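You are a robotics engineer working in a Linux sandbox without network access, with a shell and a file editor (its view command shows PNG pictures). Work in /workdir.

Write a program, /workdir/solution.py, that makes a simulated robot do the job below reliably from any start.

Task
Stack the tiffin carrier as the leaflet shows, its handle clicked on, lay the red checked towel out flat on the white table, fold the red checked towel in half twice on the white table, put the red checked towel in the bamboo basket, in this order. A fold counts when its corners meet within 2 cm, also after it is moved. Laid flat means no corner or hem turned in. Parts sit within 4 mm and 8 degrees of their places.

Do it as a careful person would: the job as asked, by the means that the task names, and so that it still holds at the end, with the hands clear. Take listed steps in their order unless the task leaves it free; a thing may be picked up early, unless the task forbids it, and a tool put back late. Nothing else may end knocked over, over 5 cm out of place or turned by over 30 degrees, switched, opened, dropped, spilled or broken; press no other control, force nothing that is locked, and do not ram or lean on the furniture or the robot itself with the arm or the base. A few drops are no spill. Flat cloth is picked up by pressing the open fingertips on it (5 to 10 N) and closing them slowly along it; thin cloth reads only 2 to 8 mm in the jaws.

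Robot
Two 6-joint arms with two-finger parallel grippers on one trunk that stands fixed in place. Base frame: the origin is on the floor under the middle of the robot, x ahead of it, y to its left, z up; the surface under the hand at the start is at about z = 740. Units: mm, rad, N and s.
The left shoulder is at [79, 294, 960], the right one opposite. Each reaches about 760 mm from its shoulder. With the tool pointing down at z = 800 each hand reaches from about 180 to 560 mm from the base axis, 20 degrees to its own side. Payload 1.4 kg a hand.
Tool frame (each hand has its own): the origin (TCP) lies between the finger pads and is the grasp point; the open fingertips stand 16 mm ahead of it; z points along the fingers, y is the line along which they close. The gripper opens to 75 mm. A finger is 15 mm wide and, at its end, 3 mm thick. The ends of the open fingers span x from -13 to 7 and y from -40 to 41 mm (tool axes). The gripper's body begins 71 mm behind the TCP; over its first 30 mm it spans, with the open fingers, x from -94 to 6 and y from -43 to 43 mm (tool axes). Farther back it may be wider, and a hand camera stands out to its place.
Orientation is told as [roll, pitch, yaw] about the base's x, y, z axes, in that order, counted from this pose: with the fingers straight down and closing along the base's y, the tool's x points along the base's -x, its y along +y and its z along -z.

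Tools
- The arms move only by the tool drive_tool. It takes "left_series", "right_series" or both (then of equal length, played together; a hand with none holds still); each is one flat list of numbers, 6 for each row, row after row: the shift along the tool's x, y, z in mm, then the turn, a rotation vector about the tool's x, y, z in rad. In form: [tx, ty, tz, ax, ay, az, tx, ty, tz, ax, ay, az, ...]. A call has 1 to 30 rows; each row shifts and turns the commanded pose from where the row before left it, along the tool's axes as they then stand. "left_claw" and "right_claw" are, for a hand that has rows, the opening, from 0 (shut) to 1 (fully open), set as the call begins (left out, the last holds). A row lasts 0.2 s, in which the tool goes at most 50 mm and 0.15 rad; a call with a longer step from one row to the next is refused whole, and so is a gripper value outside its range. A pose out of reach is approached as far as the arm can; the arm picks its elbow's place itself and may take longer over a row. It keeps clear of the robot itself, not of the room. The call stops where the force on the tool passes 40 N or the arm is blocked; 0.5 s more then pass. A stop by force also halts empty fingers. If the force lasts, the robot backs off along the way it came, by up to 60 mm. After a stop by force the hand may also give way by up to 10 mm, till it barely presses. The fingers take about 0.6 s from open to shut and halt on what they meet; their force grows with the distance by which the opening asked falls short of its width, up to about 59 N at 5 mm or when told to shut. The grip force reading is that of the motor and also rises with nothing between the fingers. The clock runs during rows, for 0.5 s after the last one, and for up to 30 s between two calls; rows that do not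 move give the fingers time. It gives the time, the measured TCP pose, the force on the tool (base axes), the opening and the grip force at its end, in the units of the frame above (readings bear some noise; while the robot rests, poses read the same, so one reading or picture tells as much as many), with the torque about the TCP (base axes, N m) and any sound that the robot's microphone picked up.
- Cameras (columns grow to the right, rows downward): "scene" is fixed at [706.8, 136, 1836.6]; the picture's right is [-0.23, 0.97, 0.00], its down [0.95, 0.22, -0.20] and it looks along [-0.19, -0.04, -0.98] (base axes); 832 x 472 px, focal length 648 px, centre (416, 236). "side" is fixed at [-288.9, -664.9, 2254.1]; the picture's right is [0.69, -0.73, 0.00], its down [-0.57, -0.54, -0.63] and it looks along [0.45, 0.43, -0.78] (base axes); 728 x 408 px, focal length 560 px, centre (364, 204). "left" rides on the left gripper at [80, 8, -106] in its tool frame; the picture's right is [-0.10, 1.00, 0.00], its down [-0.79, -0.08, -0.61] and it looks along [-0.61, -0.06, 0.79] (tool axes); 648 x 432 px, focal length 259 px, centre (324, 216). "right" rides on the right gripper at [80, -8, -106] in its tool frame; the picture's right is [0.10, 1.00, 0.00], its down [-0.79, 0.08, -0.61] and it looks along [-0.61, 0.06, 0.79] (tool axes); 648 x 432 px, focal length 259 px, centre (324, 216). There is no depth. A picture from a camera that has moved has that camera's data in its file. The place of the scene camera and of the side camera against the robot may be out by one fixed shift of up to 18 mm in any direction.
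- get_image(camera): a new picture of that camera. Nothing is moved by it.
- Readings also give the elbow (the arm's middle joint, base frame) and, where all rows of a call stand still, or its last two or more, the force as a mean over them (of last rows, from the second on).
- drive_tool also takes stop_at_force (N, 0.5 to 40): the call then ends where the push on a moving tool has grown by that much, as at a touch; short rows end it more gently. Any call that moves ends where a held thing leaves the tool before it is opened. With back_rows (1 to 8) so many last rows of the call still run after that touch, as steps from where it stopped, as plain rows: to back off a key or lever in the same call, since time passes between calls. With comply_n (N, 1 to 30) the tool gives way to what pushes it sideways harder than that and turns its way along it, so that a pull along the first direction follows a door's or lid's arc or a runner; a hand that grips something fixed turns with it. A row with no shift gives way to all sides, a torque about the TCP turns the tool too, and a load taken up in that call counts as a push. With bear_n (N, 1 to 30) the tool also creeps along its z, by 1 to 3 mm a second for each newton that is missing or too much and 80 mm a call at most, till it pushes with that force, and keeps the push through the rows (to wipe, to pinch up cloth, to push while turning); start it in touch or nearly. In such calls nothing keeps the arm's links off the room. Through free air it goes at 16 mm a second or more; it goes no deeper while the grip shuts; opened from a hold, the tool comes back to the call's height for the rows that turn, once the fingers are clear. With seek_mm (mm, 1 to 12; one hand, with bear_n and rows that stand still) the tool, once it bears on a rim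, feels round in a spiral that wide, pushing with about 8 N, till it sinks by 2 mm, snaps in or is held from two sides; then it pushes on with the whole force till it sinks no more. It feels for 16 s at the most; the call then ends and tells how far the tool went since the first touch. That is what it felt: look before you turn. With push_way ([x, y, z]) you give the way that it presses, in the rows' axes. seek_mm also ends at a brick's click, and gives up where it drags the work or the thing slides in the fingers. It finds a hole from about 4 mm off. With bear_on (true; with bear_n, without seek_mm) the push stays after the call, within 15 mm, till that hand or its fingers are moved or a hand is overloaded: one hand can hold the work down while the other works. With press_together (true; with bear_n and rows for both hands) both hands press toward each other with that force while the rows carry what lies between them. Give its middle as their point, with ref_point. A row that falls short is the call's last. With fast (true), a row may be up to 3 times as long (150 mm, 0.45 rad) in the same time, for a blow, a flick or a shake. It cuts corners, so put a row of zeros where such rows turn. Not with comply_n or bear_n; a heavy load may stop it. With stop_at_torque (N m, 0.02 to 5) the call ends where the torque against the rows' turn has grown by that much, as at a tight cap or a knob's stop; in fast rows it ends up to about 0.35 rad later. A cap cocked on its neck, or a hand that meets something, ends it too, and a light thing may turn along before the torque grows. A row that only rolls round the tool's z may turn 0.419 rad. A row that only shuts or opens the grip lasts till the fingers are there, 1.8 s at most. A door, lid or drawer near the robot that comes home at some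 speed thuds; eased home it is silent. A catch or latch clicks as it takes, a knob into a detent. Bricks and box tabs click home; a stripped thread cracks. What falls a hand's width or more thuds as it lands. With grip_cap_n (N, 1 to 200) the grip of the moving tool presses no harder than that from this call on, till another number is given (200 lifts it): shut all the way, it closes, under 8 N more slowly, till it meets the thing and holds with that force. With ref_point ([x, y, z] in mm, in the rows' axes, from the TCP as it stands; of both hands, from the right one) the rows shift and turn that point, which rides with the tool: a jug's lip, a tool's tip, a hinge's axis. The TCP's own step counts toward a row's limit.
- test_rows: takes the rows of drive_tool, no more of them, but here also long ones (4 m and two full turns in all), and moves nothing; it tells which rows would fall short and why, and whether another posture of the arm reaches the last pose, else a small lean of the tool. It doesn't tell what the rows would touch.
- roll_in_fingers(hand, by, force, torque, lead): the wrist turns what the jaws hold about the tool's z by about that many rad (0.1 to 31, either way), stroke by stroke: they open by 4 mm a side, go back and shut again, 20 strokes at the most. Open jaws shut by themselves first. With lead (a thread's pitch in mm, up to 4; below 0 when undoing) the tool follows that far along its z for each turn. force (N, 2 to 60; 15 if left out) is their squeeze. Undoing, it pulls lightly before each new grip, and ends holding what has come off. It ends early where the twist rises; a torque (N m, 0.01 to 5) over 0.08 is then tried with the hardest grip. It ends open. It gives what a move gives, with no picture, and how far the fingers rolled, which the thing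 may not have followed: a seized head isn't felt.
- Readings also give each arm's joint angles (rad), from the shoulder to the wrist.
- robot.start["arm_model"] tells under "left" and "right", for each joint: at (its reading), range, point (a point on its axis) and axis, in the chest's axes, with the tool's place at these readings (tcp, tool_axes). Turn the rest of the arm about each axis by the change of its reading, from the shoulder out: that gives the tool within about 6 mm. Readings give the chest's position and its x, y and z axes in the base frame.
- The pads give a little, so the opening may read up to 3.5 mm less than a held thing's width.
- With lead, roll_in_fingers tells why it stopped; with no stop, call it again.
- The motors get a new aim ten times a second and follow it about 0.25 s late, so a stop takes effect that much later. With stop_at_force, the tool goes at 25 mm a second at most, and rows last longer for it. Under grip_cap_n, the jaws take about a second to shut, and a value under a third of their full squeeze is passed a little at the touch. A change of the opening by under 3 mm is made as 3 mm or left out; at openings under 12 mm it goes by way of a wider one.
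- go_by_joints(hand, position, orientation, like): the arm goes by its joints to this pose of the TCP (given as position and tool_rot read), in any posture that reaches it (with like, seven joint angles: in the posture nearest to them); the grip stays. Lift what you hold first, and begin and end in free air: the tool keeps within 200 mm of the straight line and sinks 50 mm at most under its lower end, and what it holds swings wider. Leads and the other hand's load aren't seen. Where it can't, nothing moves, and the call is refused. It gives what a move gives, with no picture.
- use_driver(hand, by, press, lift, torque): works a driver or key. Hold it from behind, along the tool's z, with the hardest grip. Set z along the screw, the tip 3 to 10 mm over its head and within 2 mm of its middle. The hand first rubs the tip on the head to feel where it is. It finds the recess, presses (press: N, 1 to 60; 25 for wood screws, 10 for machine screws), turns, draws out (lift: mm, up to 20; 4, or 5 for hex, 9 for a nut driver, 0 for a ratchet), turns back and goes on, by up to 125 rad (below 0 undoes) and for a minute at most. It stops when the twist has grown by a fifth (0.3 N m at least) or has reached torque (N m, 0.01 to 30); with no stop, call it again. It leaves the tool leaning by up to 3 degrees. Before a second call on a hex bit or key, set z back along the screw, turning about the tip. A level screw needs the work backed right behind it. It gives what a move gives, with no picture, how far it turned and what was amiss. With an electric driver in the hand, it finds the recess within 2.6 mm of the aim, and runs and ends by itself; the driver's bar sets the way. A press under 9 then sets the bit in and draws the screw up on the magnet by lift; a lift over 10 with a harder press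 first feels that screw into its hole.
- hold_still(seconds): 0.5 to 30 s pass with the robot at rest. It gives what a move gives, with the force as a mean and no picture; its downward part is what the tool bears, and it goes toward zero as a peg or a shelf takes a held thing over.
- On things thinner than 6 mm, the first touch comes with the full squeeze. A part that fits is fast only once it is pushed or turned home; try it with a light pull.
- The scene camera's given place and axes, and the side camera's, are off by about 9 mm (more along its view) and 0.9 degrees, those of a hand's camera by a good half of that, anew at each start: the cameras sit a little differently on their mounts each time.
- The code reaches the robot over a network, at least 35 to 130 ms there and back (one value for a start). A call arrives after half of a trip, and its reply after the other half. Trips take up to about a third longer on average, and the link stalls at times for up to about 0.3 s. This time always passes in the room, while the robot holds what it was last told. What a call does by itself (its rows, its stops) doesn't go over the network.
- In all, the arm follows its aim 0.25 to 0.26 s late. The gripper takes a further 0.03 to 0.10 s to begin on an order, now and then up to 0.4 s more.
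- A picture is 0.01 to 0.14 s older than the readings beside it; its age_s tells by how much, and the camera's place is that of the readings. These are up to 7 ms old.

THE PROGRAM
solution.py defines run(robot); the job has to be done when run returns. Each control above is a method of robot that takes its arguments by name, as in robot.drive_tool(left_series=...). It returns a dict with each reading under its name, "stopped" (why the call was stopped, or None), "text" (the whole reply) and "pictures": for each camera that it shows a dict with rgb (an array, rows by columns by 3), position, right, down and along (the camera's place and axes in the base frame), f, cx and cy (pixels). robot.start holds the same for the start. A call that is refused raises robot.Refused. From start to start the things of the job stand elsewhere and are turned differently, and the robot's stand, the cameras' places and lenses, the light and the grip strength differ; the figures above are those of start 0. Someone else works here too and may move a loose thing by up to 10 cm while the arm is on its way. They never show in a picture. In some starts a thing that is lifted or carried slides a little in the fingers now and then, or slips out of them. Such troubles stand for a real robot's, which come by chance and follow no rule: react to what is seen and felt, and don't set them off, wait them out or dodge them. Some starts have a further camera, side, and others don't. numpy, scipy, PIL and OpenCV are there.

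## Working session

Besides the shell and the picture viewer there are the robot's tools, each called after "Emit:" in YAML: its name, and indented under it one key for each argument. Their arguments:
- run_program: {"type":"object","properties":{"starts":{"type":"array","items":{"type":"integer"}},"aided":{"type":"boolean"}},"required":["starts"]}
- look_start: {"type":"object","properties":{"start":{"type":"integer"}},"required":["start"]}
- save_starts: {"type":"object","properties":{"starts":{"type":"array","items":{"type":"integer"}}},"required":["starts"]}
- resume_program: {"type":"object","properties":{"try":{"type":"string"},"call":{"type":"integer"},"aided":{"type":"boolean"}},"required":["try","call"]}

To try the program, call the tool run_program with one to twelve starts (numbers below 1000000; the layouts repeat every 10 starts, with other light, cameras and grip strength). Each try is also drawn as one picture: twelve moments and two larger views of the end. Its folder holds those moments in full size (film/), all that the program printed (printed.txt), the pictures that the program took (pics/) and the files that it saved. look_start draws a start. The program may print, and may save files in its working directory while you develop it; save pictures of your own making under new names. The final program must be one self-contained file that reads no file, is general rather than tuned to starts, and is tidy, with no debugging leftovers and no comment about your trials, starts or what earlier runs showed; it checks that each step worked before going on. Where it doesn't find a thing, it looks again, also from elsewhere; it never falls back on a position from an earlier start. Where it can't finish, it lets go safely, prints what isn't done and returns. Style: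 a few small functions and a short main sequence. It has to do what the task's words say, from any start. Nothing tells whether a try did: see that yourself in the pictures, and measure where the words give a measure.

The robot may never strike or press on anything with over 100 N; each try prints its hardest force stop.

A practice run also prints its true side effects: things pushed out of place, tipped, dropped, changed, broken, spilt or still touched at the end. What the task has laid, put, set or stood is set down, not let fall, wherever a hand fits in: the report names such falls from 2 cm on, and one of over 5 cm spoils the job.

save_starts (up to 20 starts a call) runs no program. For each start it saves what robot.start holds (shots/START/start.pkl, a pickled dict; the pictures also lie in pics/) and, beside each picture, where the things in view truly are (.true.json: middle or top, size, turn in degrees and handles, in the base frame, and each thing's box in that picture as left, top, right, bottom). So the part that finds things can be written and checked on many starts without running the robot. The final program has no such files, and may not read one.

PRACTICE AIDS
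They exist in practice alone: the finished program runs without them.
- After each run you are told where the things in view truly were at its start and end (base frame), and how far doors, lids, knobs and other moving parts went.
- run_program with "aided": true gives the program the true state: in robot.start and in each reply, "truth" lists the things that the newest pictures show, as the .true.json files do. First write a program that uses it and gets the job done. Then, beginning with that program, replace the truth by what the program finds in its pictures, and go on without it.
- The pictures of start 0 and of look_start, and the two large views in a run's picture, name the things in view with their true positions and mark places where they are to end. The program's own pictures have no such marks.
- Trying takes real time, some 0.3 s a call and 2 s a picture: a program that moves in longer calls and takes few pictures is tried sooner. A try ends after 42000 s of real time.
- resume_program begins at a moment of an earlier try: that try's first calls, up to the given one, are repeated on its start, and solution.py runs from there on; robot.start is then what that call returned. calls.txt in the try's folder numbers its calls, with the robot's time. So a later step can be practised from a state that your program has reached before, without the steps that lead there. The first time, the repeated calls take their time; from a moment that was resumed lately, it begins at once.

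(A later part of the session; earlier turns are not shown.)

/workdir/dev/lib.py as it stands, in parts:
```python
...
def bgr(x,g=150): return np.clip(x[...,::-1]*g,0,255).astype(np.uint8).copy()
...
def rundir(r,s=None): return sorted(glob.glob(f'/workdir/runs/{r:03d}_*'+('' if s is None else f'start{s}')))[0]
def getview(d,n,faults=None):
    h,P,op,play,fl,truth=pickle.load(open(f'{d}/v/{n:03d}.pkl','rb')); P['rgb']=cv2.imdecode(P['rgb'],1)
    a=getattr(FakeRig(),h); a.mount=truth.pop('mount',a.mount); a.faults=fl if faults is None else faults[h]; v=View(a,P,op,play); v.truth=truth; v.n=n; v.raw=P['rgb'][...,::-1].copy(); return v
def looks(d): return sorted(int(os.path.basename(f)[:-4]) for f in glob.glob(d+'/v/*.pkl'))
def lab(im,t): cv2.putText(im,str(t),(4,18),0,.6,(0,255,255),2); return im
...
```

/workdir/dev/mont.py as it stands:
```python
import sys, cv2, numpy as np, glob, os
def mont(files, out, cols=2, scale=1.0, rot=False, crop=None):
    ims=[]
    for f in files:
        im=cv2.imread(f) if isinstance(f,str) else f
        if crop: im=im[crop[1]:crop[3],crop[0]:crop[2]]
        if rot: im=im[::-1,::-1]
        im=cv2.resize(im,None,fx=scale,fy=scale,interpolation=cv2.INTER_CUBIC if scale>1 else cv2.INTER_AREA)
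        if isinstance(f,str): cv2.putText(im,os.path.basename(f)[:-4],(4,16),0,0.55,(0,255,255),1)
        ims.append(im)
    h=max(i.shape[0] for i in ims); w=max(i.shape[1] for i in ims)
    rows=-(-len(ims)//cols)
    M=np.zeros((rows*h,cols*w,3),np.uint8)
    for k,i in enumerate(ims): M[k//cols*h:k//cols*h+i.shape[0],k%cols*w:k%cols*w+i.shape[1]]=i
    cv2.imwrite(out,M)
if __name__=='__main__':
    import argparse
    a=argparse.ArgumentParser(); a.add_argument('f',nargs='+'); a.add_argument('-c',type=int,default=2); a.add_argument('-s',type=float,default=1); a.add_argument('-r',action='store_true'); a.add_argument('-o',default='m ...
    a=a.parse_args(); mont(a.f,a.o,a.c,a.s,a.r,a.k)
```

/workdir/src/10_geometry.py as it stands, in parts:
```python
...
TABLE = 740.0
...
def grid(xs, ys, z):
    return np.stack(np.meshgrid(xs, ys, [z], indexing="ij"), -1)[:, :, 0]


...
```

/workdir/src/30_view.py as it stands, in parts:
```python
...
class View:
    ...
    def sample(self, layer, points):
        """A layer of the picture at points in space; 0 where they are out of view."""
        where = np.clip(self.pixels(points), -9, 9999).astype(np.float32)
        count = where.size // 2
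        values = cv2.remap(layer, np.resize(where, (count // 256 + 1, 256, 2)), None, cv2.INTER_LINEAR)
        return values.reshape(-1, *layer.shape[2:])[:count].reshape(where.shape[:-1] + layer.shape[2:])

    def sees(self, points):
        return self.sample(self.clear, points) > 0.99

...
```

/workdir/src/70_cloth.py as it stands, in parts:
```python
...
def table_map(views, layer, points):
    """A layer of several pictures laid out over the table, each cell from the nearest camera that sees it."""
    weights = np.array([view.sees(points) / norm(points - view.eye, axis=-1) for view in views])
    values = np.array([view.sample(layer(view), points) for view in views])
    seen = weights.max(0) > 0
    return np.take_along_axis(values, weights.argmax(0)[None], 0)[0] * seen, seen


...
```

```bash
cd /workdir; cat dev/x9.py dev/x15.py dev/x16.py dev/x17.py dev/x18.py; cat dev/ed.py dev/lg.sh dev/tl.sh dev/lk.sh dev/vw.py dev/tops.py dev/lib.py
```

```text
def run(robot):
    scene = resumed(robot); left, right = scene.rig.arms
    C = true_corners(scene); mid = C.mean(0)
    def spot(p):
        a = bearing(mid - p); return Spot(p, np.array([heading(a - np.pi / 4), heading(a + np.pi / 4)]), 0.8)
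    near = sorted(sorted(C, key=lambda p: p[0])[:2], key=lambda p: -p[1])
    park(left)
    pinch_both(scene, *map(spot, near))
    span = hang_taut(scene); left.look(); right.look(); snap(scene)
    lay_down(scene, span, 300, 325); left.look(); right.look(); snap(scene)
    let_lie(scene.rig, scene.rig.arms)
    park(left); o = see_towel(scene, right, scene.spot(180, 0)); keep_state(scene)
CALL = 486
def look_closer(scene, arm, spot): return spot
def run(robot):
    scene = resumed(robot); left, right = arms = scene.rig.arms
    park(left)
    for arm, (a, b) in ((right, (2, 3)), (left, (0, 1))):
        arm.look(); C = true_corners(scene); p = (C[a] + C[b]) / 2; n = unit(C.mean(0) - p)
        pinch(scene, arm, Spot(p, n[None], 0), 44, n)
    span = norm(fingertips(left) - fingertips(right)); note('span', span)
    keep_state(scene)
    carry(scene, [lifted(arms, 60), abreast(scene, span, 170, 200, -20, 1.3)], still=3); snap(scene); right.look()
    carry(scene, [abreast(scene, span, 10, 180, -20, 1.3)], still=2); snap(scene)
    carry(scene, [abreast(scene, span, 100, 80, -20, 1.3), abreast(scene, span, 160, 25, -20, 1.3), abreast(scene, span, 190, 8, -20, 1.3)], pace=15); right.look(); left.look()
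    let_lie(scene.rig, arms); right.look(); left.look()
    park(left); o = see_towel(scene, right, scene.spot(120, 0)); keep_state(scene)
    p = (o.points.min(0) + o.points.max(0)) / 2
    pose = pinching(scene, right, Spot(p - [0, 36], np.array([[0., 1]]), 0), 56); note(p, pose); arm = right
    travel(arm, raised(pose, 50), scene.around(arm), claw=56)
    arm.move(raised(pose, 14), pace=20, within=4); arm.move(raised(pose, 5), pace=5, within=2)
    step = arm.winding(arm.angles, 1.7); arm.rig.play({arm: [step] * 4}); arm.grip(0, 5); arm.rig.play({arm: [-step] * 4}); arm.look(); keep_state(scene)
    carry(scene, [lifted([arm], 80)]); snap(scene); arm.look()
    carry(scene, [lifted([arm], 190)], still=3); snap(scene); arm.look()
    q = fingertips(arm)
    carry(scene, [{arm: carrying(arm, q + [0, -d], h)} for d, h in ((20, 150), (100, 70), (160, 25), (190, 12))], pace=15); arm.look()
    let_lie(scene.rig, [arm]); arm.look()
    o = see_towel(scene, right, q - [0, 120]); keep_state(scene)
def run(robot):
    scene = resumed(robot); left, right = arms = scene.rig.arms; arm = right
    def at(x, h): return standing((x, -77), 0.0, TABLE + h) @ turn('y', -0.25) @ DOWN @ shift(-TIP)
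    travel(arm, at(515, 50), scene.around(arm), claw=72)
    arm.move(at(515, 14), pace=20, within=4); arm.move(at(515, 5), pace=5, within=2); arm.look()
    step = arm.winding(arm.angles, 1.7); arm.rig.play({arm: [step] * 4}); arm.grip(0, 2); arm.rig.play({arm: [-step] * 4}); arm.look()
    arm.move(at(515, 22), pace=8); arm.look(); keep_state(scene)
    arm.grip(46, 1); arm.look()
    arm.move(at(458, 22), pace=12); arm.move(at(458, 6), pace=6, within=2); arm.look()
    arm.grip(0, 2); arm.look(); keep_state(scene)
    carry(scene, [lifted([arm], 90)]); arm.look()
    carry(scene, [lifted([arm], 190)], still=3); arm.look()
    q = fingertips(arm)
    carry(scene, [{arm: carrying(arm, q + [0, -d], h)} for d, h in ((20, 150), (100, 70), (160, 25), (190, 12))], pace=15); arm.look()
    let_lie(scene.rig, [arm]); arm.look()
    o = see_towel(scene, right, q - [0, 120], looks=1); keep_state(scene)
def run(robot):
    scene = resumed(robot); left, right = arms = scene.rig.arms; arm = right
    p = np.array([437., -80]); k = 497
    def at(x, h): return standing((x, p[1]), 0.0, TABLE + h) @ turn('y', -0.25) @ DOWN @ shift(-TIP)
    travel(arm, at(k, 50), scene.around(arm), claw=72)
    arm.move(at(k, 14), pace=20, within=4); arm.move(at(k, 5), pace=5, within=2)
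    step = arm.winding(arm.angles, 1.7); arm.rig.play({arm: [step] * 4}); arm.grip(0, 1); arm.rig.play({arm: [-step] * 4}); arm.look(); keep_state(scene)
    x = k
    for nx in np.linspace(k, p[0] + 3, 4)[1:]:
        arm.move(at(x, 30), pace=10); arm.grip(16, 1)
        arm.run(arm.through([arm.pose, at(x, 14), at(nx, 10)], 10)); arm.settle(at(nx, 10), 3); arm.grip(0, 1); arm.look(); x = nx
    keep_state(scene)
    carry(scene, [lifted([arm], 90), lifted([arm], 180)], still=1); arm.look()
    carry(scene, [{arm: carrying(arm, scene.spot(-45, -80), h, np.pi / 2)} for h in (180, 80)]); arm.look()
    carry(scene, [{arm: carrying(arm, scene.spot(d, -80), h, np.pi / 2)} for d, h in ((30, 50), (120, 22), (175, 12))], pace=15); arm.look()
    let_lie(scene.rig, [arm]); arm.look()
    o = see_towel(scene, right, scene.spot(100, -80), looks=1); keep_state(scene)
def run(robot):
    scene = resumed(robot); left, right = arms = scene.rig.arms; arm = right
    carry(scene, [lifted([arm], 90), lifted([arm], 180)], still=1)
    carry(scene, [{arm: carrying(arm, scene.spot(-45, 0), h, np.pi / 2)} for h in (180, 80)])
    carry(scene, [{arm: carrying(arm, scene.spot(d, 0), h, np.pi / 2)} for d, h in ((30, 50), (120, 22), (175, 12))], pace=15)
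    let_lie(scene.rig, [arm]); park(right); arm = left
    o = see_towel(scene, left, scene.spot(110, 0), looks=1); keep_state(scene)
    m = o.points.mean(0); far = o.points[(abs(o.points[:, 1] - m[1]) < 55) & (o.points[:, 0] > m[0])]
    n = left_of(unit(far[far[:, 1].argmax()] - far[far[:, 1].argmin()])); k = m - n * ((m - far.mean(0)) @ n)
    pose = pinching(scene, arm, Spot(k - 11 * n, n[None], 0), 50); note(k, n, pose)
    travel(arm, arm.eased(raised(pose, 50)), scene.around(arm), claw=50)
    arm.move(raised(pose, 18), pace=20, within=4); arm.move(raised(pose, 7), pace=5, within=2); arm.look()
    step = arm.winding(arm.angles, 1.5); arm.rig.play({arm: [step] * 4})
    side = np.array([0, 1., 0, 0, 0, 0]) * np.sign(arm.pose[:2, 1] @ n)
    for op in (38, 26, 14, 0): arm.rig.play({arm: [6.5 * side]}, op); arm.look()
    arm.rig.play({arm: [-step] * 4}); keep_state(scene)
    carry(scene, [lifted([arm], 90), lifted([arm], 200)], still=1); arm.look()
    B = robot.truth['bamboo basket']; b = np.array(B['centre'][:2]) + scene.gauge; yaw = wrapped(np.radians(B['yaw']), np.pi / 2); u = heading(yaw)
    carry(scene, [{arm: carrying(arm, p, h, y)} for p, h, y in ((np.array([440., 40]), 380, -0.9), (np.array([500., 250]), 380, 0), (b - 40 * u, 380, yaw + 1.2), (b - 145 * u, 300, yaw + 1.57))], still=2); snap(scene)
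    carry(scene, [{arm: carrying(arm, b - 145 * u, 150, yaw + 1.57)}]); arm.look(); snap(scene)
    carry(scene, [{arm: carrying(arm, b + d * u, h, yaw + 1.57)} for d, h in ((-80, 130), (-20, 80))], pace=15); arm.look(); snap(scene)
    carry(scene, [{arm: carrying(arm, b + d * u, h, yaw + 1.57)} for d, h in ((30, 40), (58, 17))], pace=15); arm.look()
    let_lie(scene.rig, [arm]); rise(arm, 200); arm.look(); keep_state(scene)
import glob
def _p(p): return '/workdir/'+p if '/' in p else glob.glob('/workdir/src/'+p+'*')[0]
def sub(p,*pairs):
    p=_p(p); s=open(p).read()
    for a,b in zip(pairs[::2],pairs[1::2]):
        assert s.count(a)==1,(p,a,s.count(a)); s=s.replace(a,b)
    open(p,'w').write(s)
def cut(p,a,b,new):
    p=_p(p); s=open(p).read(); i=s.index(a); j=s.index(b,i+1) if b else len(s); open(p,'w').write(s[:i]+new+s[j:])
#!/bin/bash
# lg.sh run start from-regex to-regex [grep -E keep]   (output capped)
sed -n "/$3/,/$4/p" /workdir/runs/$(printf %03d $1)_*start$2/log.txt | grep -v "!! [0-9]* {'stops so far" | grep -E "${5:-.}" | sed 's/  */ /g; s/TRUE tiffin /T /; s/TRUE red checked/T/; s/TRUE /T /; s/ | / /g; s/ p-\?0.0 r-\?0.0//g; s/ 740.0//g; s/ left$//; s/ push_way=.*//' | cut -c1-${W:-150} | head -c ${CAP:-5000}
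#!/bin/bash
# tl.sh run start [from-regex]: short towel log (last truth before each towel line)
sed -n "/${3:-resumed\|STATE}/,\$p" /workdir/runs/$(printf %03d $1)_*start$2/log.txt | awk '/TRUE red/{t=$0; next} /^ +(\.|look|TRUE|cal)/{next} /^STATE|^span/{next} /^ +(File|~|\^)/{next} /^towel|^FOLD|^END/{sub(/ *TRUE red checked towel/,"  T",t); print t} {print}' | sed 's/\.[0-9]\([],]\)/\1/g; s/ r-\?0.0//' | cut -c1-${W:-170} | head -c ${CAP:-4000}
#!/bin/bash
# lk.sh run start [from]: for each look: last pose, opening, truth
sed -n "/${3:-resumed\|STATE}/,\$p" /workdir/runs/$(printf %03d $1)_*start$2/log.txt | awk '/TRUE red/{t=$5; next} /^ +\. /{p=$4 " " $6 " " $7 " " $8 " op" $(NF); next} /^ +look/{if(t!=u||p!=q)print $2, p, (t==u?"":t); u=t; q=p; next} /^ +(File|~|\^)/{next} {print}' | sed 's/\.[0-9]\([], ]\)\([^(]\)/\1\2/g' | cut -c1-${W:-170} | head -c ${CAP:-4000}
# vw.py run start n1 n2-n3 ... [tK: K-th towel map] [cN] [sF]: hand views + top maps
from top import *
d=rundir(int(sys.argv[1]),sys.argv[2]); A=sys.argv[3:]
c=[int(a[1:]) for a in A if a[0]=='c'] or [3]; s=[float(a[1:]) for a in A if a[0]=='s'] or [.6]; ims=[]
S={int(os.path.basename(f)[1:].split('_')[0]):f for f in glob.glob(d+'/s[0-9]*.png')}
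for a in A:
    if a[0].isdigit():
        for n in sorted(looks(d)+list(S)):
            if int(a.split('-')[0])<=n<=int(a.split('-')[-1]): ims.append(lab(cv2.resize(cv2.imread(S[n]),(648,368),interpolation=cv2.INTER_AREA) if n in S else getview(d,n).raw[:368].copy(),n))
    if a[0]=='t':
        l=[l.split()[1] for l in open(d+'/log.txt') if l.startswith('towel')][int(a[1:])]
        t=topview([getview(d,int(n)) for n in l.split(',')],230,648/460)[0]; ims.append(t[140:508,:648].copy())
mont(ims,'/workdir/my/a.png',c[0],s[0])
# tops.py run:start[:k1,k2] ... [cN] [pN]: all 'towel' looks of runs
from top import *
A=sys.argv[1:]; c=([int(a[1:]) for a in A if a[0]=='c'] or [4])[0]; p=([int(a[1:]) for a in A if a[0]=='p'] or [340])[0]; h=([int(a[1:]) for a in A if a[0]=='h'] or [250])[0]; ims=[]
for a in A:
    if not a[0].isdigit(): continue
    r,s,*k=a.split(':'); d=rundir(int(r),s); L=[l.split()[1] for l in open(d+'/log.txt') if l.startswith('towel')]
    if k: L=[L[int(i)] for i in k[0].split(',')]
    ims+=[topview([getview(d,int(n)) for n in l.split(',')],h,p/2/h)[0] for l in L]
mont(ims,'/workdir/my/a.png',min(c,len(ims)),1)
import glob,pickle,sys,time,json,os
os.environ['OPENBLAS_NUM_THREADS']='1'
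for _f in sorted(glob.glob('/workdir/src/*.py')): exec(compile(open(_f).read(),_f,'exec'))
from mont import mont
np.set_printoptions(precision=2,suppress=True,linewidth=170)
def bgr(x,g=150): return np.clip(x[...,::-1]*g,0,255).astype(np.uint8).copy()
def note(*a): pass
class FakeRig:
    def __init__(s):
        s.readings=pickle.load(open('/workdir/shots/0/start.pkl','rb')); s.left,s.right=s.arms=Arm(s,'left'),Arm(s,'right')
def rundir(r,s=None): return sorted(glob.glob(f'/workdir/runs/{r:03d}_*'+('' if s is None else f'start{s}')))[0]
def getview(d,n,faults=None):
    h,P,op,play,fl,truth=pickle.load(open(f'{d}/v/{n:03d}.pkl','rb')); P['rgb']=cv2.imdecode(P['rgb'],1)
    a=getattr(FakeRig(),h); a.mount=truth.pop('mount',a.mount); a.faults=fl if faults is None else faults[h]; v=View(a,P,op,play); v.truth=truth; v.n=n; v.raw=P['rgb'][...,::-1].copy(); return v
def looks(d): return sorted(int(os.path.basename(f)[:-4]) for f in glob.glob(d+'/v/*.pkl'))
def lab(im,t): cv2.putText(im,str(t),(4,18),0,.6,(0,255,255),2); return im
def dots(im,v,X,col=(0,255,255),k=1):
    for p in v.pixels(X).reshape(-1,2): cv2.circle(im,tuple(np.clip(np.round((p+.5)*k-.5),-99,9999).astype(int)),1,col,-1)
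import re
def PP(t):
    x,y,z,a,b,c=map(float,re.findall(r'-?\d+\.\d+',t)[:6]); return shift(x,y,z)@turn('z',np.radians(a))@turn('y',np.radians(b))@turn('x',np.radians(c))
def rigid(A,B):
    a,b=A.mean(0),B.mean(0); H=(A-a).T@(B-b); th=np.arctan2(H[0,1]-H[1,0],H[0,0]+H[1,1]); return shift(b,0)@turn('z',th)@shift(-a,0)
def surveyed(r,s):
    """calibrated survey views, gauge (mine->truth), truth"""
    d=rundir(r,s); f=f'/workdir/my/cal_{r}_{s}.pkl'; N=looks(d)[:11]
    if not os.path.exists(f):
        V=[getview(d,n) for n in N]; rig=FakeRig()
        for v in V: v.arm=getattr(rig,v.arm.name)
        tips=[(W[0],fingertip_pixels(W)) for W in (V[:5],V[5:])]
        for _ in range(2):
            S=[(v,find_tiers(v)) for v in V]; calibrate(rig.arms,S,tips)
        C=np.array([np.median([rim_centre(v,t[k],TABLE+RIM_HEIGHT) for v,t in S if k in t],0)[:2] for k in TIERS])
        pickle.dump(({a.name:a.faults for a in rig.arms},rigid(C,np.array([V[-1].truth[k]['centre'][:2] for k in TIERS]))),open(f,'wb'))
    F,G=pickle.load(open(f,'rb')); V=[getview(d,n,F) for n in N]
    return V,G,V[-1].truth
SETS=[(7,0),(8,1),(8,2),(8,3),(7,4),(8,5),(8,6),(8,7),(8,8),(8,9)]
def gauge_of(d):
    L=open(d+'/log.txt').read().split('\n'); lk=None
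    for l in L:
        if l.startswith('   look'): lk=int(l.split()[1])
        if l.startswith('survey'): break
    sv=[PP(t) for t in re.findall('<.*?>',l)][:4]; v=getview(d,lk)
    return rigid(np.array([p[:2,3] for p in sv]),np.array([v.truth[k]['centre'][:2] for k in ('tiffin frame',)+TIERS]))
def held_views(r,s):
    d=rundir(r,s); G=gauge_of(d); out=[]; k=-1; name=''; prev=None
    for l in open(d+'/log.txt'):
        if l.startswith('nominal'): k+=1; name=TIERS[k]; prev=PP(l)@DOWN
        if l.startswith('take'): name=l[5:].split(' left')[0].split(' right')[0]; prev=PP(l)@DOWN
        if l.startswith('   look'): n=int(l.split()[1])
        if l.startswith('held'):
            g=PP(l)@DOWN; v=getview(d,n); v.arm.held=Tier('a',0) if 'tier' in name else Lid('l',0); v.arm.hold=g
            v.torques=v.arm.weight_torques(v.angles+v.arm.faults[:6]); v.place(v.arm.faults); out.append((name,v,prev,g,G)); prev=g
    return out
def scene_of(r,s,name='state*.pkl'):
    S=pickle.load(open(sorted(glob.glob(rundir(r,s)+'/'+name))[-1],'rb')); scene=Scene(FakeRig())
    for arm,f,m in zip(scene.rig.arms,S['faults'],S['mounts']): arm.faults,arm.mount=f,m
    scene.frame,scene.edge=S['frame'],S['edge']; scene.mounted,scene.loose=scene.loose,[]
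    for part in scene.mounted: part.pose=raised(scene.frame,part.seat)
    return scene
```

```bash
cd /workdir/dev; cat top.py; grep -n "def find_table_edge" -A22 ../src/50_parts.py; grep -n "def best_pose" -A16 ../src/50_parts.py; cat > t35.py <<'E'
from lib import *
ims=[]
for s in (20,21,22,13,24,25,16,27,28,29):
    d=rundir(11,s); N=looks(d); F={'left':None}
    last=[n for n in N[13:20] if getview(d,n).arm.name=='left'][0]; F={'left':getview(d,last).arm.faults}
    V=[getview(d,n,F) for n in N[5:7]]
    b=np.array(V[-1].truth['bamboo basket']['centre'])
    cells=grid(np.arange(760,200,-1.8),np.arange(800,240,-1.8),TABLE+20)
    im=np.dstack([table_map(V,lambda v:v.rgb[...,c],cells)[0] for c in range(3)])
    ims.append(lab(bgr(im,190),s))
    P=b+grid(np.arange(-70,70,4),np.arange(-70,70,4),0); c=V[0].sample(V[0].rgb,P)[V[0].sees(P)]
    print(s,b,np.median(c,0),np.percentile(np.log(c[:,0]/c[:,2]),[5,50,95]))
mont(ims,'/workdir/my/a.png',5,1)
E
python3 t35.py
```

```text
# top.py run start n1,n2 n3 ... : top-down maps with outline and true corners
from lib import *
def topview(V,half=230,k=1.0,c=None):
    o=Outline(V); c=(o.points.min(0)+o.points.max(0))/2 if c is None else c
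    P=grid(c[0]-np.arange(-half,half,1/k),c[1]-np.arange(-half,half,1/k),TABLE+2)
    im=bgr(np.dstack([table_map(V,lambda v:np.ascontiguousarray(v.rgb[...,i]),P)[0] for i in range(3)]),180)
    px=lambda p:tuple(np.round((half-(np.asarray(p)[:2]-c))[::-1]*k).astype(int))
    for p in o.points[::2]: cv2.circle(im,px(p),0,(0,160,0),-1)
    for i,p in enumerate(V[-1].truth.get('red checked towel',{}).get('own_corners',[])): cv2.putText(im,str(i),px(p),0,.5,(255,0,0),1); cv2.circle(im,px(p),2,(255,0,0),-1)
    for s in o.corners():
        for n in s.normals: cv2.line(im,px(s.place),px(s.place+12*n),(0,255,255),1)
        cv2.putText(im,'%.2f'%s.quality,px(s.place-14*s.normals.sum(0)+[0,14]),0,.45,(0,0,0),1)
    return lab(im,V[-1].n),o,px
if __name__=='__main__':
    d=rundir(int(sys.argv[1]),sys.argv[2])
    mont([topview([getview(d,int(n)) for n in a.split(',')])[0] for a in sys.argv[3:]],'/workdir/my/a.png',3,1)
91:def find_table_edge(views):
92-    """A pose on the table's near edge, its x pointing onto the table."""
93-    edge = strokes(((0, -450, 0), (0, 450, 0)), spacing=10)
94-    poses = np.array([standing((x, 0), yaw) for x in np.arange(150, 420, 2.0) for yaw in np.arange(-0.08, 0.081, 0.008)])
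95-    return poses[sum(outline_score(view, poses, edge) for view in views).argmax()]
96-
97-
98-# ---------------------------------------------------------------- the carrier's loose parts
99-
100-Grip = collections.namedtuple("Grip", "pose width cost")       # the tool's pose in the part's axes
101-
102-
103-class Part:
104-    """A loose part of the carrier. Its pose is None while it is not known.
105-
106-    `seat` is its height over the frame's foot when it is mounted, `guides` are the points that go onto the rods,
107-    `yaws` are the turns under which it looks the same, and `body` are points on its outside.
108-    """
109-
110-    yaws = (0, np.pi)
111-
112-    def __init__(self, name, seat):
113-        self.name, self.seat, self.pose = name, seat, None
41:def best_pose(score, pose, spans, rounds=4, count=5):
42-    """Search ever finer grids of steps round a pose; spans are half widths for the six parts of a step."""
43-    for _ in range(rounds):
44-        steps = np.array(list(itertools.product(*[np.linspace(-s, s, count) if s else [0] for s in spans])))
45-        poses = pose @ np.array([step_pose(step) for step in steps[norm(steps, axis=1).argsort()]])
46-        scores = score(poses)
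47-        pose, spans = poses[scores.argmax()], np.multiply(spans, 2.2 / count)
48-    return pose, scores.max()
49-
50-
51-def stack_top(count):
52-    """The height of the top rim over the frame's foot, with so many tiers in it."""
53-    return FRAME_FLOOR + (count - 1) * TIER_PITCH + RIM_HEIGHT
54-
55-
56-def frame_score(views, poses, count):
57-    """How well the rods, and the base or the top tier's lugs, fit the views."""
20 [535. 496. 757.] [0.97 0.83 0.56] [0.4  0.56 0.69]
21 [497. 543. 757.] [0.9  0.77 0.51] [0.37 0.56 0.77]
22 [486. 472. 757.] [0.9  0.77 0.52] [0.39 0.56 0.73]
13 [479. 548. 757.] [0.91 0.77 0.51] [0.37 0.55 0.71]
24 [441. 542. 757.] [0.99 0.89 0.64] [0.31 0.44 0.58]
25 [479. 593. 757.] [0.87 0.76 0.53] [0.35 0.53 0.69]
16 [391. 596. 757.] [0.77 0.67 0.46] [0.37 0.52 0.67]
27 [452. 534. 757.] [0.99 0.88 0.61] [0.34 0.49 0.62]
28 [479. 602. 757.] [0.92 0.82 0.56] [0.34 0.49 0.64]
29 [465. 463. 757.] [0.94 0.82 0.56] [0.37 0.52 0.66]
```

View /workdir/my/a.png

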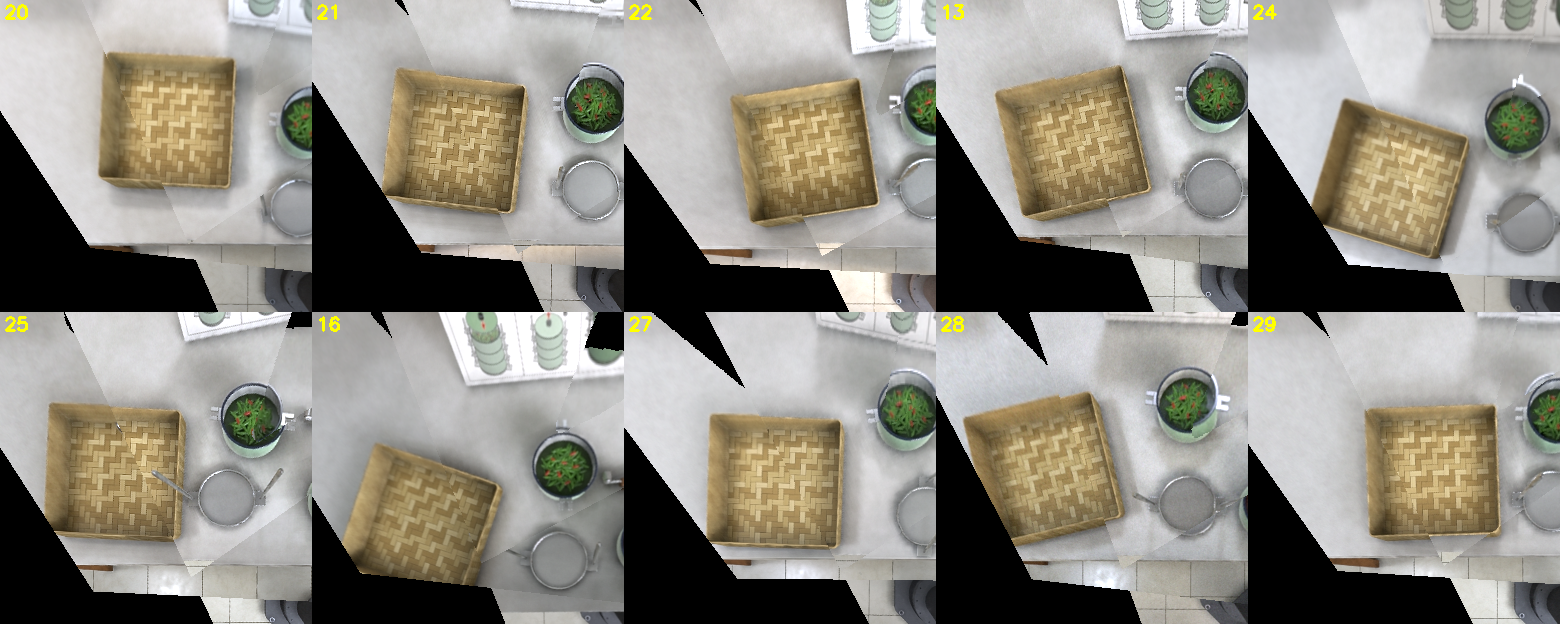

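```bash
cd /workdir/dev; cat > t36.py <<'E'
from lib import *
for s in (20,21,22,13,24,25,16,27,28,29):
    d=rundir(11,s); T=getview(d,looks(d)[10]).truth
    print(s,T['bamboo basket'].get('size'),{k:v for k,v in T['red checked towel'].items() if k in('size','lies_open')})
print(T['red checked towel']); print(T['bamboo basket']); print(list(T))
E
python3 t36.py; sed -n 1,40p ../src/50_parts.py
```

```text
20 [225.0, 225.0, 35.0] {'lies_open': 0.2}
21 [225.0, 225.0, 35.0] {'lies_open': 0.2}
22 [225.0, 225.0, 35.0] {'lies_open': 0.2}
13 [225.0, 225.0, 35.0] {'lies_open': 0.23}
24 [225.0, 225.0, 35.0] {'lies_open': 0.2}
25 [225.0, 225.0, 35.0] {'lies_open': 0.2}
16 [225.0, 225.0, 35.0] {'lies_open': 0.27}
27 [225.0, 225.0, 35.0] {'lies_open': 0.2}
28 [225.0, 225.0, 35.0] {'lies_open': 0.18}
29 [225.0, 225.0, 35.0] {'lies_open': 0.21}
{'name': 'red checked towel', 'centre': [569.0, -303.0, 762.0], 'corners': [[670.0, -248.0, 750.0], [511.0, -214.0, 754.0], [478.0, -380.0, 741.0], [617.0, -381.0, 750.0]], 'top_z': 823.0, 'own_corners': [[670.0, -248.0, 750.0], [600.0, -325.0, 741.0], [478.0, -380.0, 741.0], [575.0, -252.0, 776.0]], 'lies_open': 0.21}
{'name': 'bamboo basket', 'centre': [465.0, 463.0, 757.0], 'size': [225.0, 225.0, 35.0], 'yaw': -88.0, 'tilt': 0, 'foot_top_z': [740.0, 775.0]}
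['tiffin frame', 'rice tier', 'rendang tier', 'green bean tier', 'tiffin lid', 'tiffin handle', 'red checked towel', 'white table', 'towel basket', 'bamboo basket', 'leaflet']
# ---------------------------------------------------------------- finding the frame and the table's edge

ROD_OFFSET, ROD_HEIGHT, ROD_RADIUS = 64.0, 182.0, 3.0
FRAME_FLOOR, TIER_PITCH, LUG_HEIGHT, SOCKET_REACH = 4.0, 46.0, 42.0, 22.5


def strokes(*lines, spacing=2.0):
    """Points and tangents along straight lines."""
    points = [np.linspace(a, b, 2 + int(norm(np.subtract(b, a)) / spacing))[1:-1] for a, b in lines]
    tangents = [np.tile(unit(np.subtract(b, a)), (len(p), 1)) for (a, b), p in zip(lines, points)]
    return np.stack([np.vstack(points), np.vstack(tangents)])


def hoop(radius, height, count=48):
    return np.stack([circle(count) * radius + height * UP, np.cross(UP, circle(count))])


def both_ends(outline):
    return np.hstack([outline, outline * [-1, -1, 1]])


LUGS = both_ends(strokes(*[((x, y, LUG_HEIGHT), (73, y, LUG_HEIGHT)) for x, y in ((53, -11), (58, -4.5), (58, 4.5), (53, 11))]))
TABS = both_ends(strokes(((54, -14, 3), (73, -14, 3)), ((54, 14, 3), (73, 14, 3)), ((73, -14, 3), (73, 14, 3)), spacing=4))


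def outline_score(view, poses, outline):
    """How well an outline lies on the picture's edges, for one pose or a stack of them."""
    points, tangents = (part @ poses[..., :3, :3].swapaxes(-1, -2) for part in outline)
    return view.edge_strength(points + poses[..., None, :3, 3], tangents).mean(-1)


def tube_score(view, poses, axis, radius):
    """The same for the two flanks of round bars along the given strokes."""
    points, tangents = (part @ poses[..., :3, :3].swapaxes(-1, -2) for part in axis)
    points = points + poses[..., None, :3, 3]
    flank = radius * unit(np.cross(tangents, points - view.eye))
    one, other = view.edge_strength(points + flank, tangents), view.edge_strength(points - flank, tangents)
    return ((one + other) / 4 + np.sqrt(one * other) / 2).mean(-1)
```

```bash
cd /workdir/runs; grep -h -E "^span|^pinch|^towel" 025_*29/log.txt | cut -c1-200; for d in 024_*; do echo $d $(grep -E "^span" $d/log.txt | awk '{printf "%d/%d ", $2,$3}' | cut -c1-260); done; grep -h -E "^span|^pinch|^towel" 031_*29/log.txt 033_*29/log.txt 035_*29/log.txt| cut -c1-200; cd ../dev; python3 tops.py $(ls -d ../runs/024_* | sed 's/.*start/24:/') c7 p220
```

```text
pinch right [385.8,-224.9] <406.7 -205.0 756.0 | y121.8 p0.0 r0.0> [22.7,15.8] 2.10 422
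pinch left [377.9,89.0] <393.9 65.2 756.0 | y-136.7 p0.0 r0.0> [21.1,19.3] 2.40 433
span 268.96 265.53
span 292.96 273.82
span 316.96 280.32
towel 452,454,456,458,460 ([376.2,-250.3] 0.80) ([353.7,83.0] 0.73) ([694.0,92.3] 0.53) ([700.3,-204.6] 0.09)
024_start29 249/244 273/250 297/253 255/241 279/245 303/248 254/243 278/249 302/253 289/277 313/287 337/294 270/262 294/277 318/282 360/357 384/378 408/394 432/407 456/419 284/271 308/290 332/294 363/356 387/368 411/377 435/385 275/260 299/265 323/269
pinch right [530.1,-239.9] <529.1 -220.5 756.0 | y93.2 p0.0 r0.0> [14.4] 2.10 496
pinch left [515.1,80.1] <515.8 63.4 756.6 | y-88.8 p-9.2 r0.0> [15.4] 2.70 505
span 291.79
towel 521,523,525 ([378.2,-246.8] 0.76) ([389.7,93.9] 0.74) ([535.8,93.3] 0.09) ([529.3,-247.4] 0.00)
towel 545,547,549 ([380.0,-275.4] 0.54) ([565.4,-110.5] 0.01) ([551.8,-38.0] 0.01) ([393.4,-94.3] 0.00)
towel 516,518,520 ([363.2,-246.5] 0.76) ([357.2,88.5] 0.71) ([520.3,-247.8] 0.10) ([520.3,89.5] 0.06)
towel 551 ([363.8,-143.8] 0.84) ([547.0,-19.6] 0.00) ([511.5,13.0] 0.00)
```

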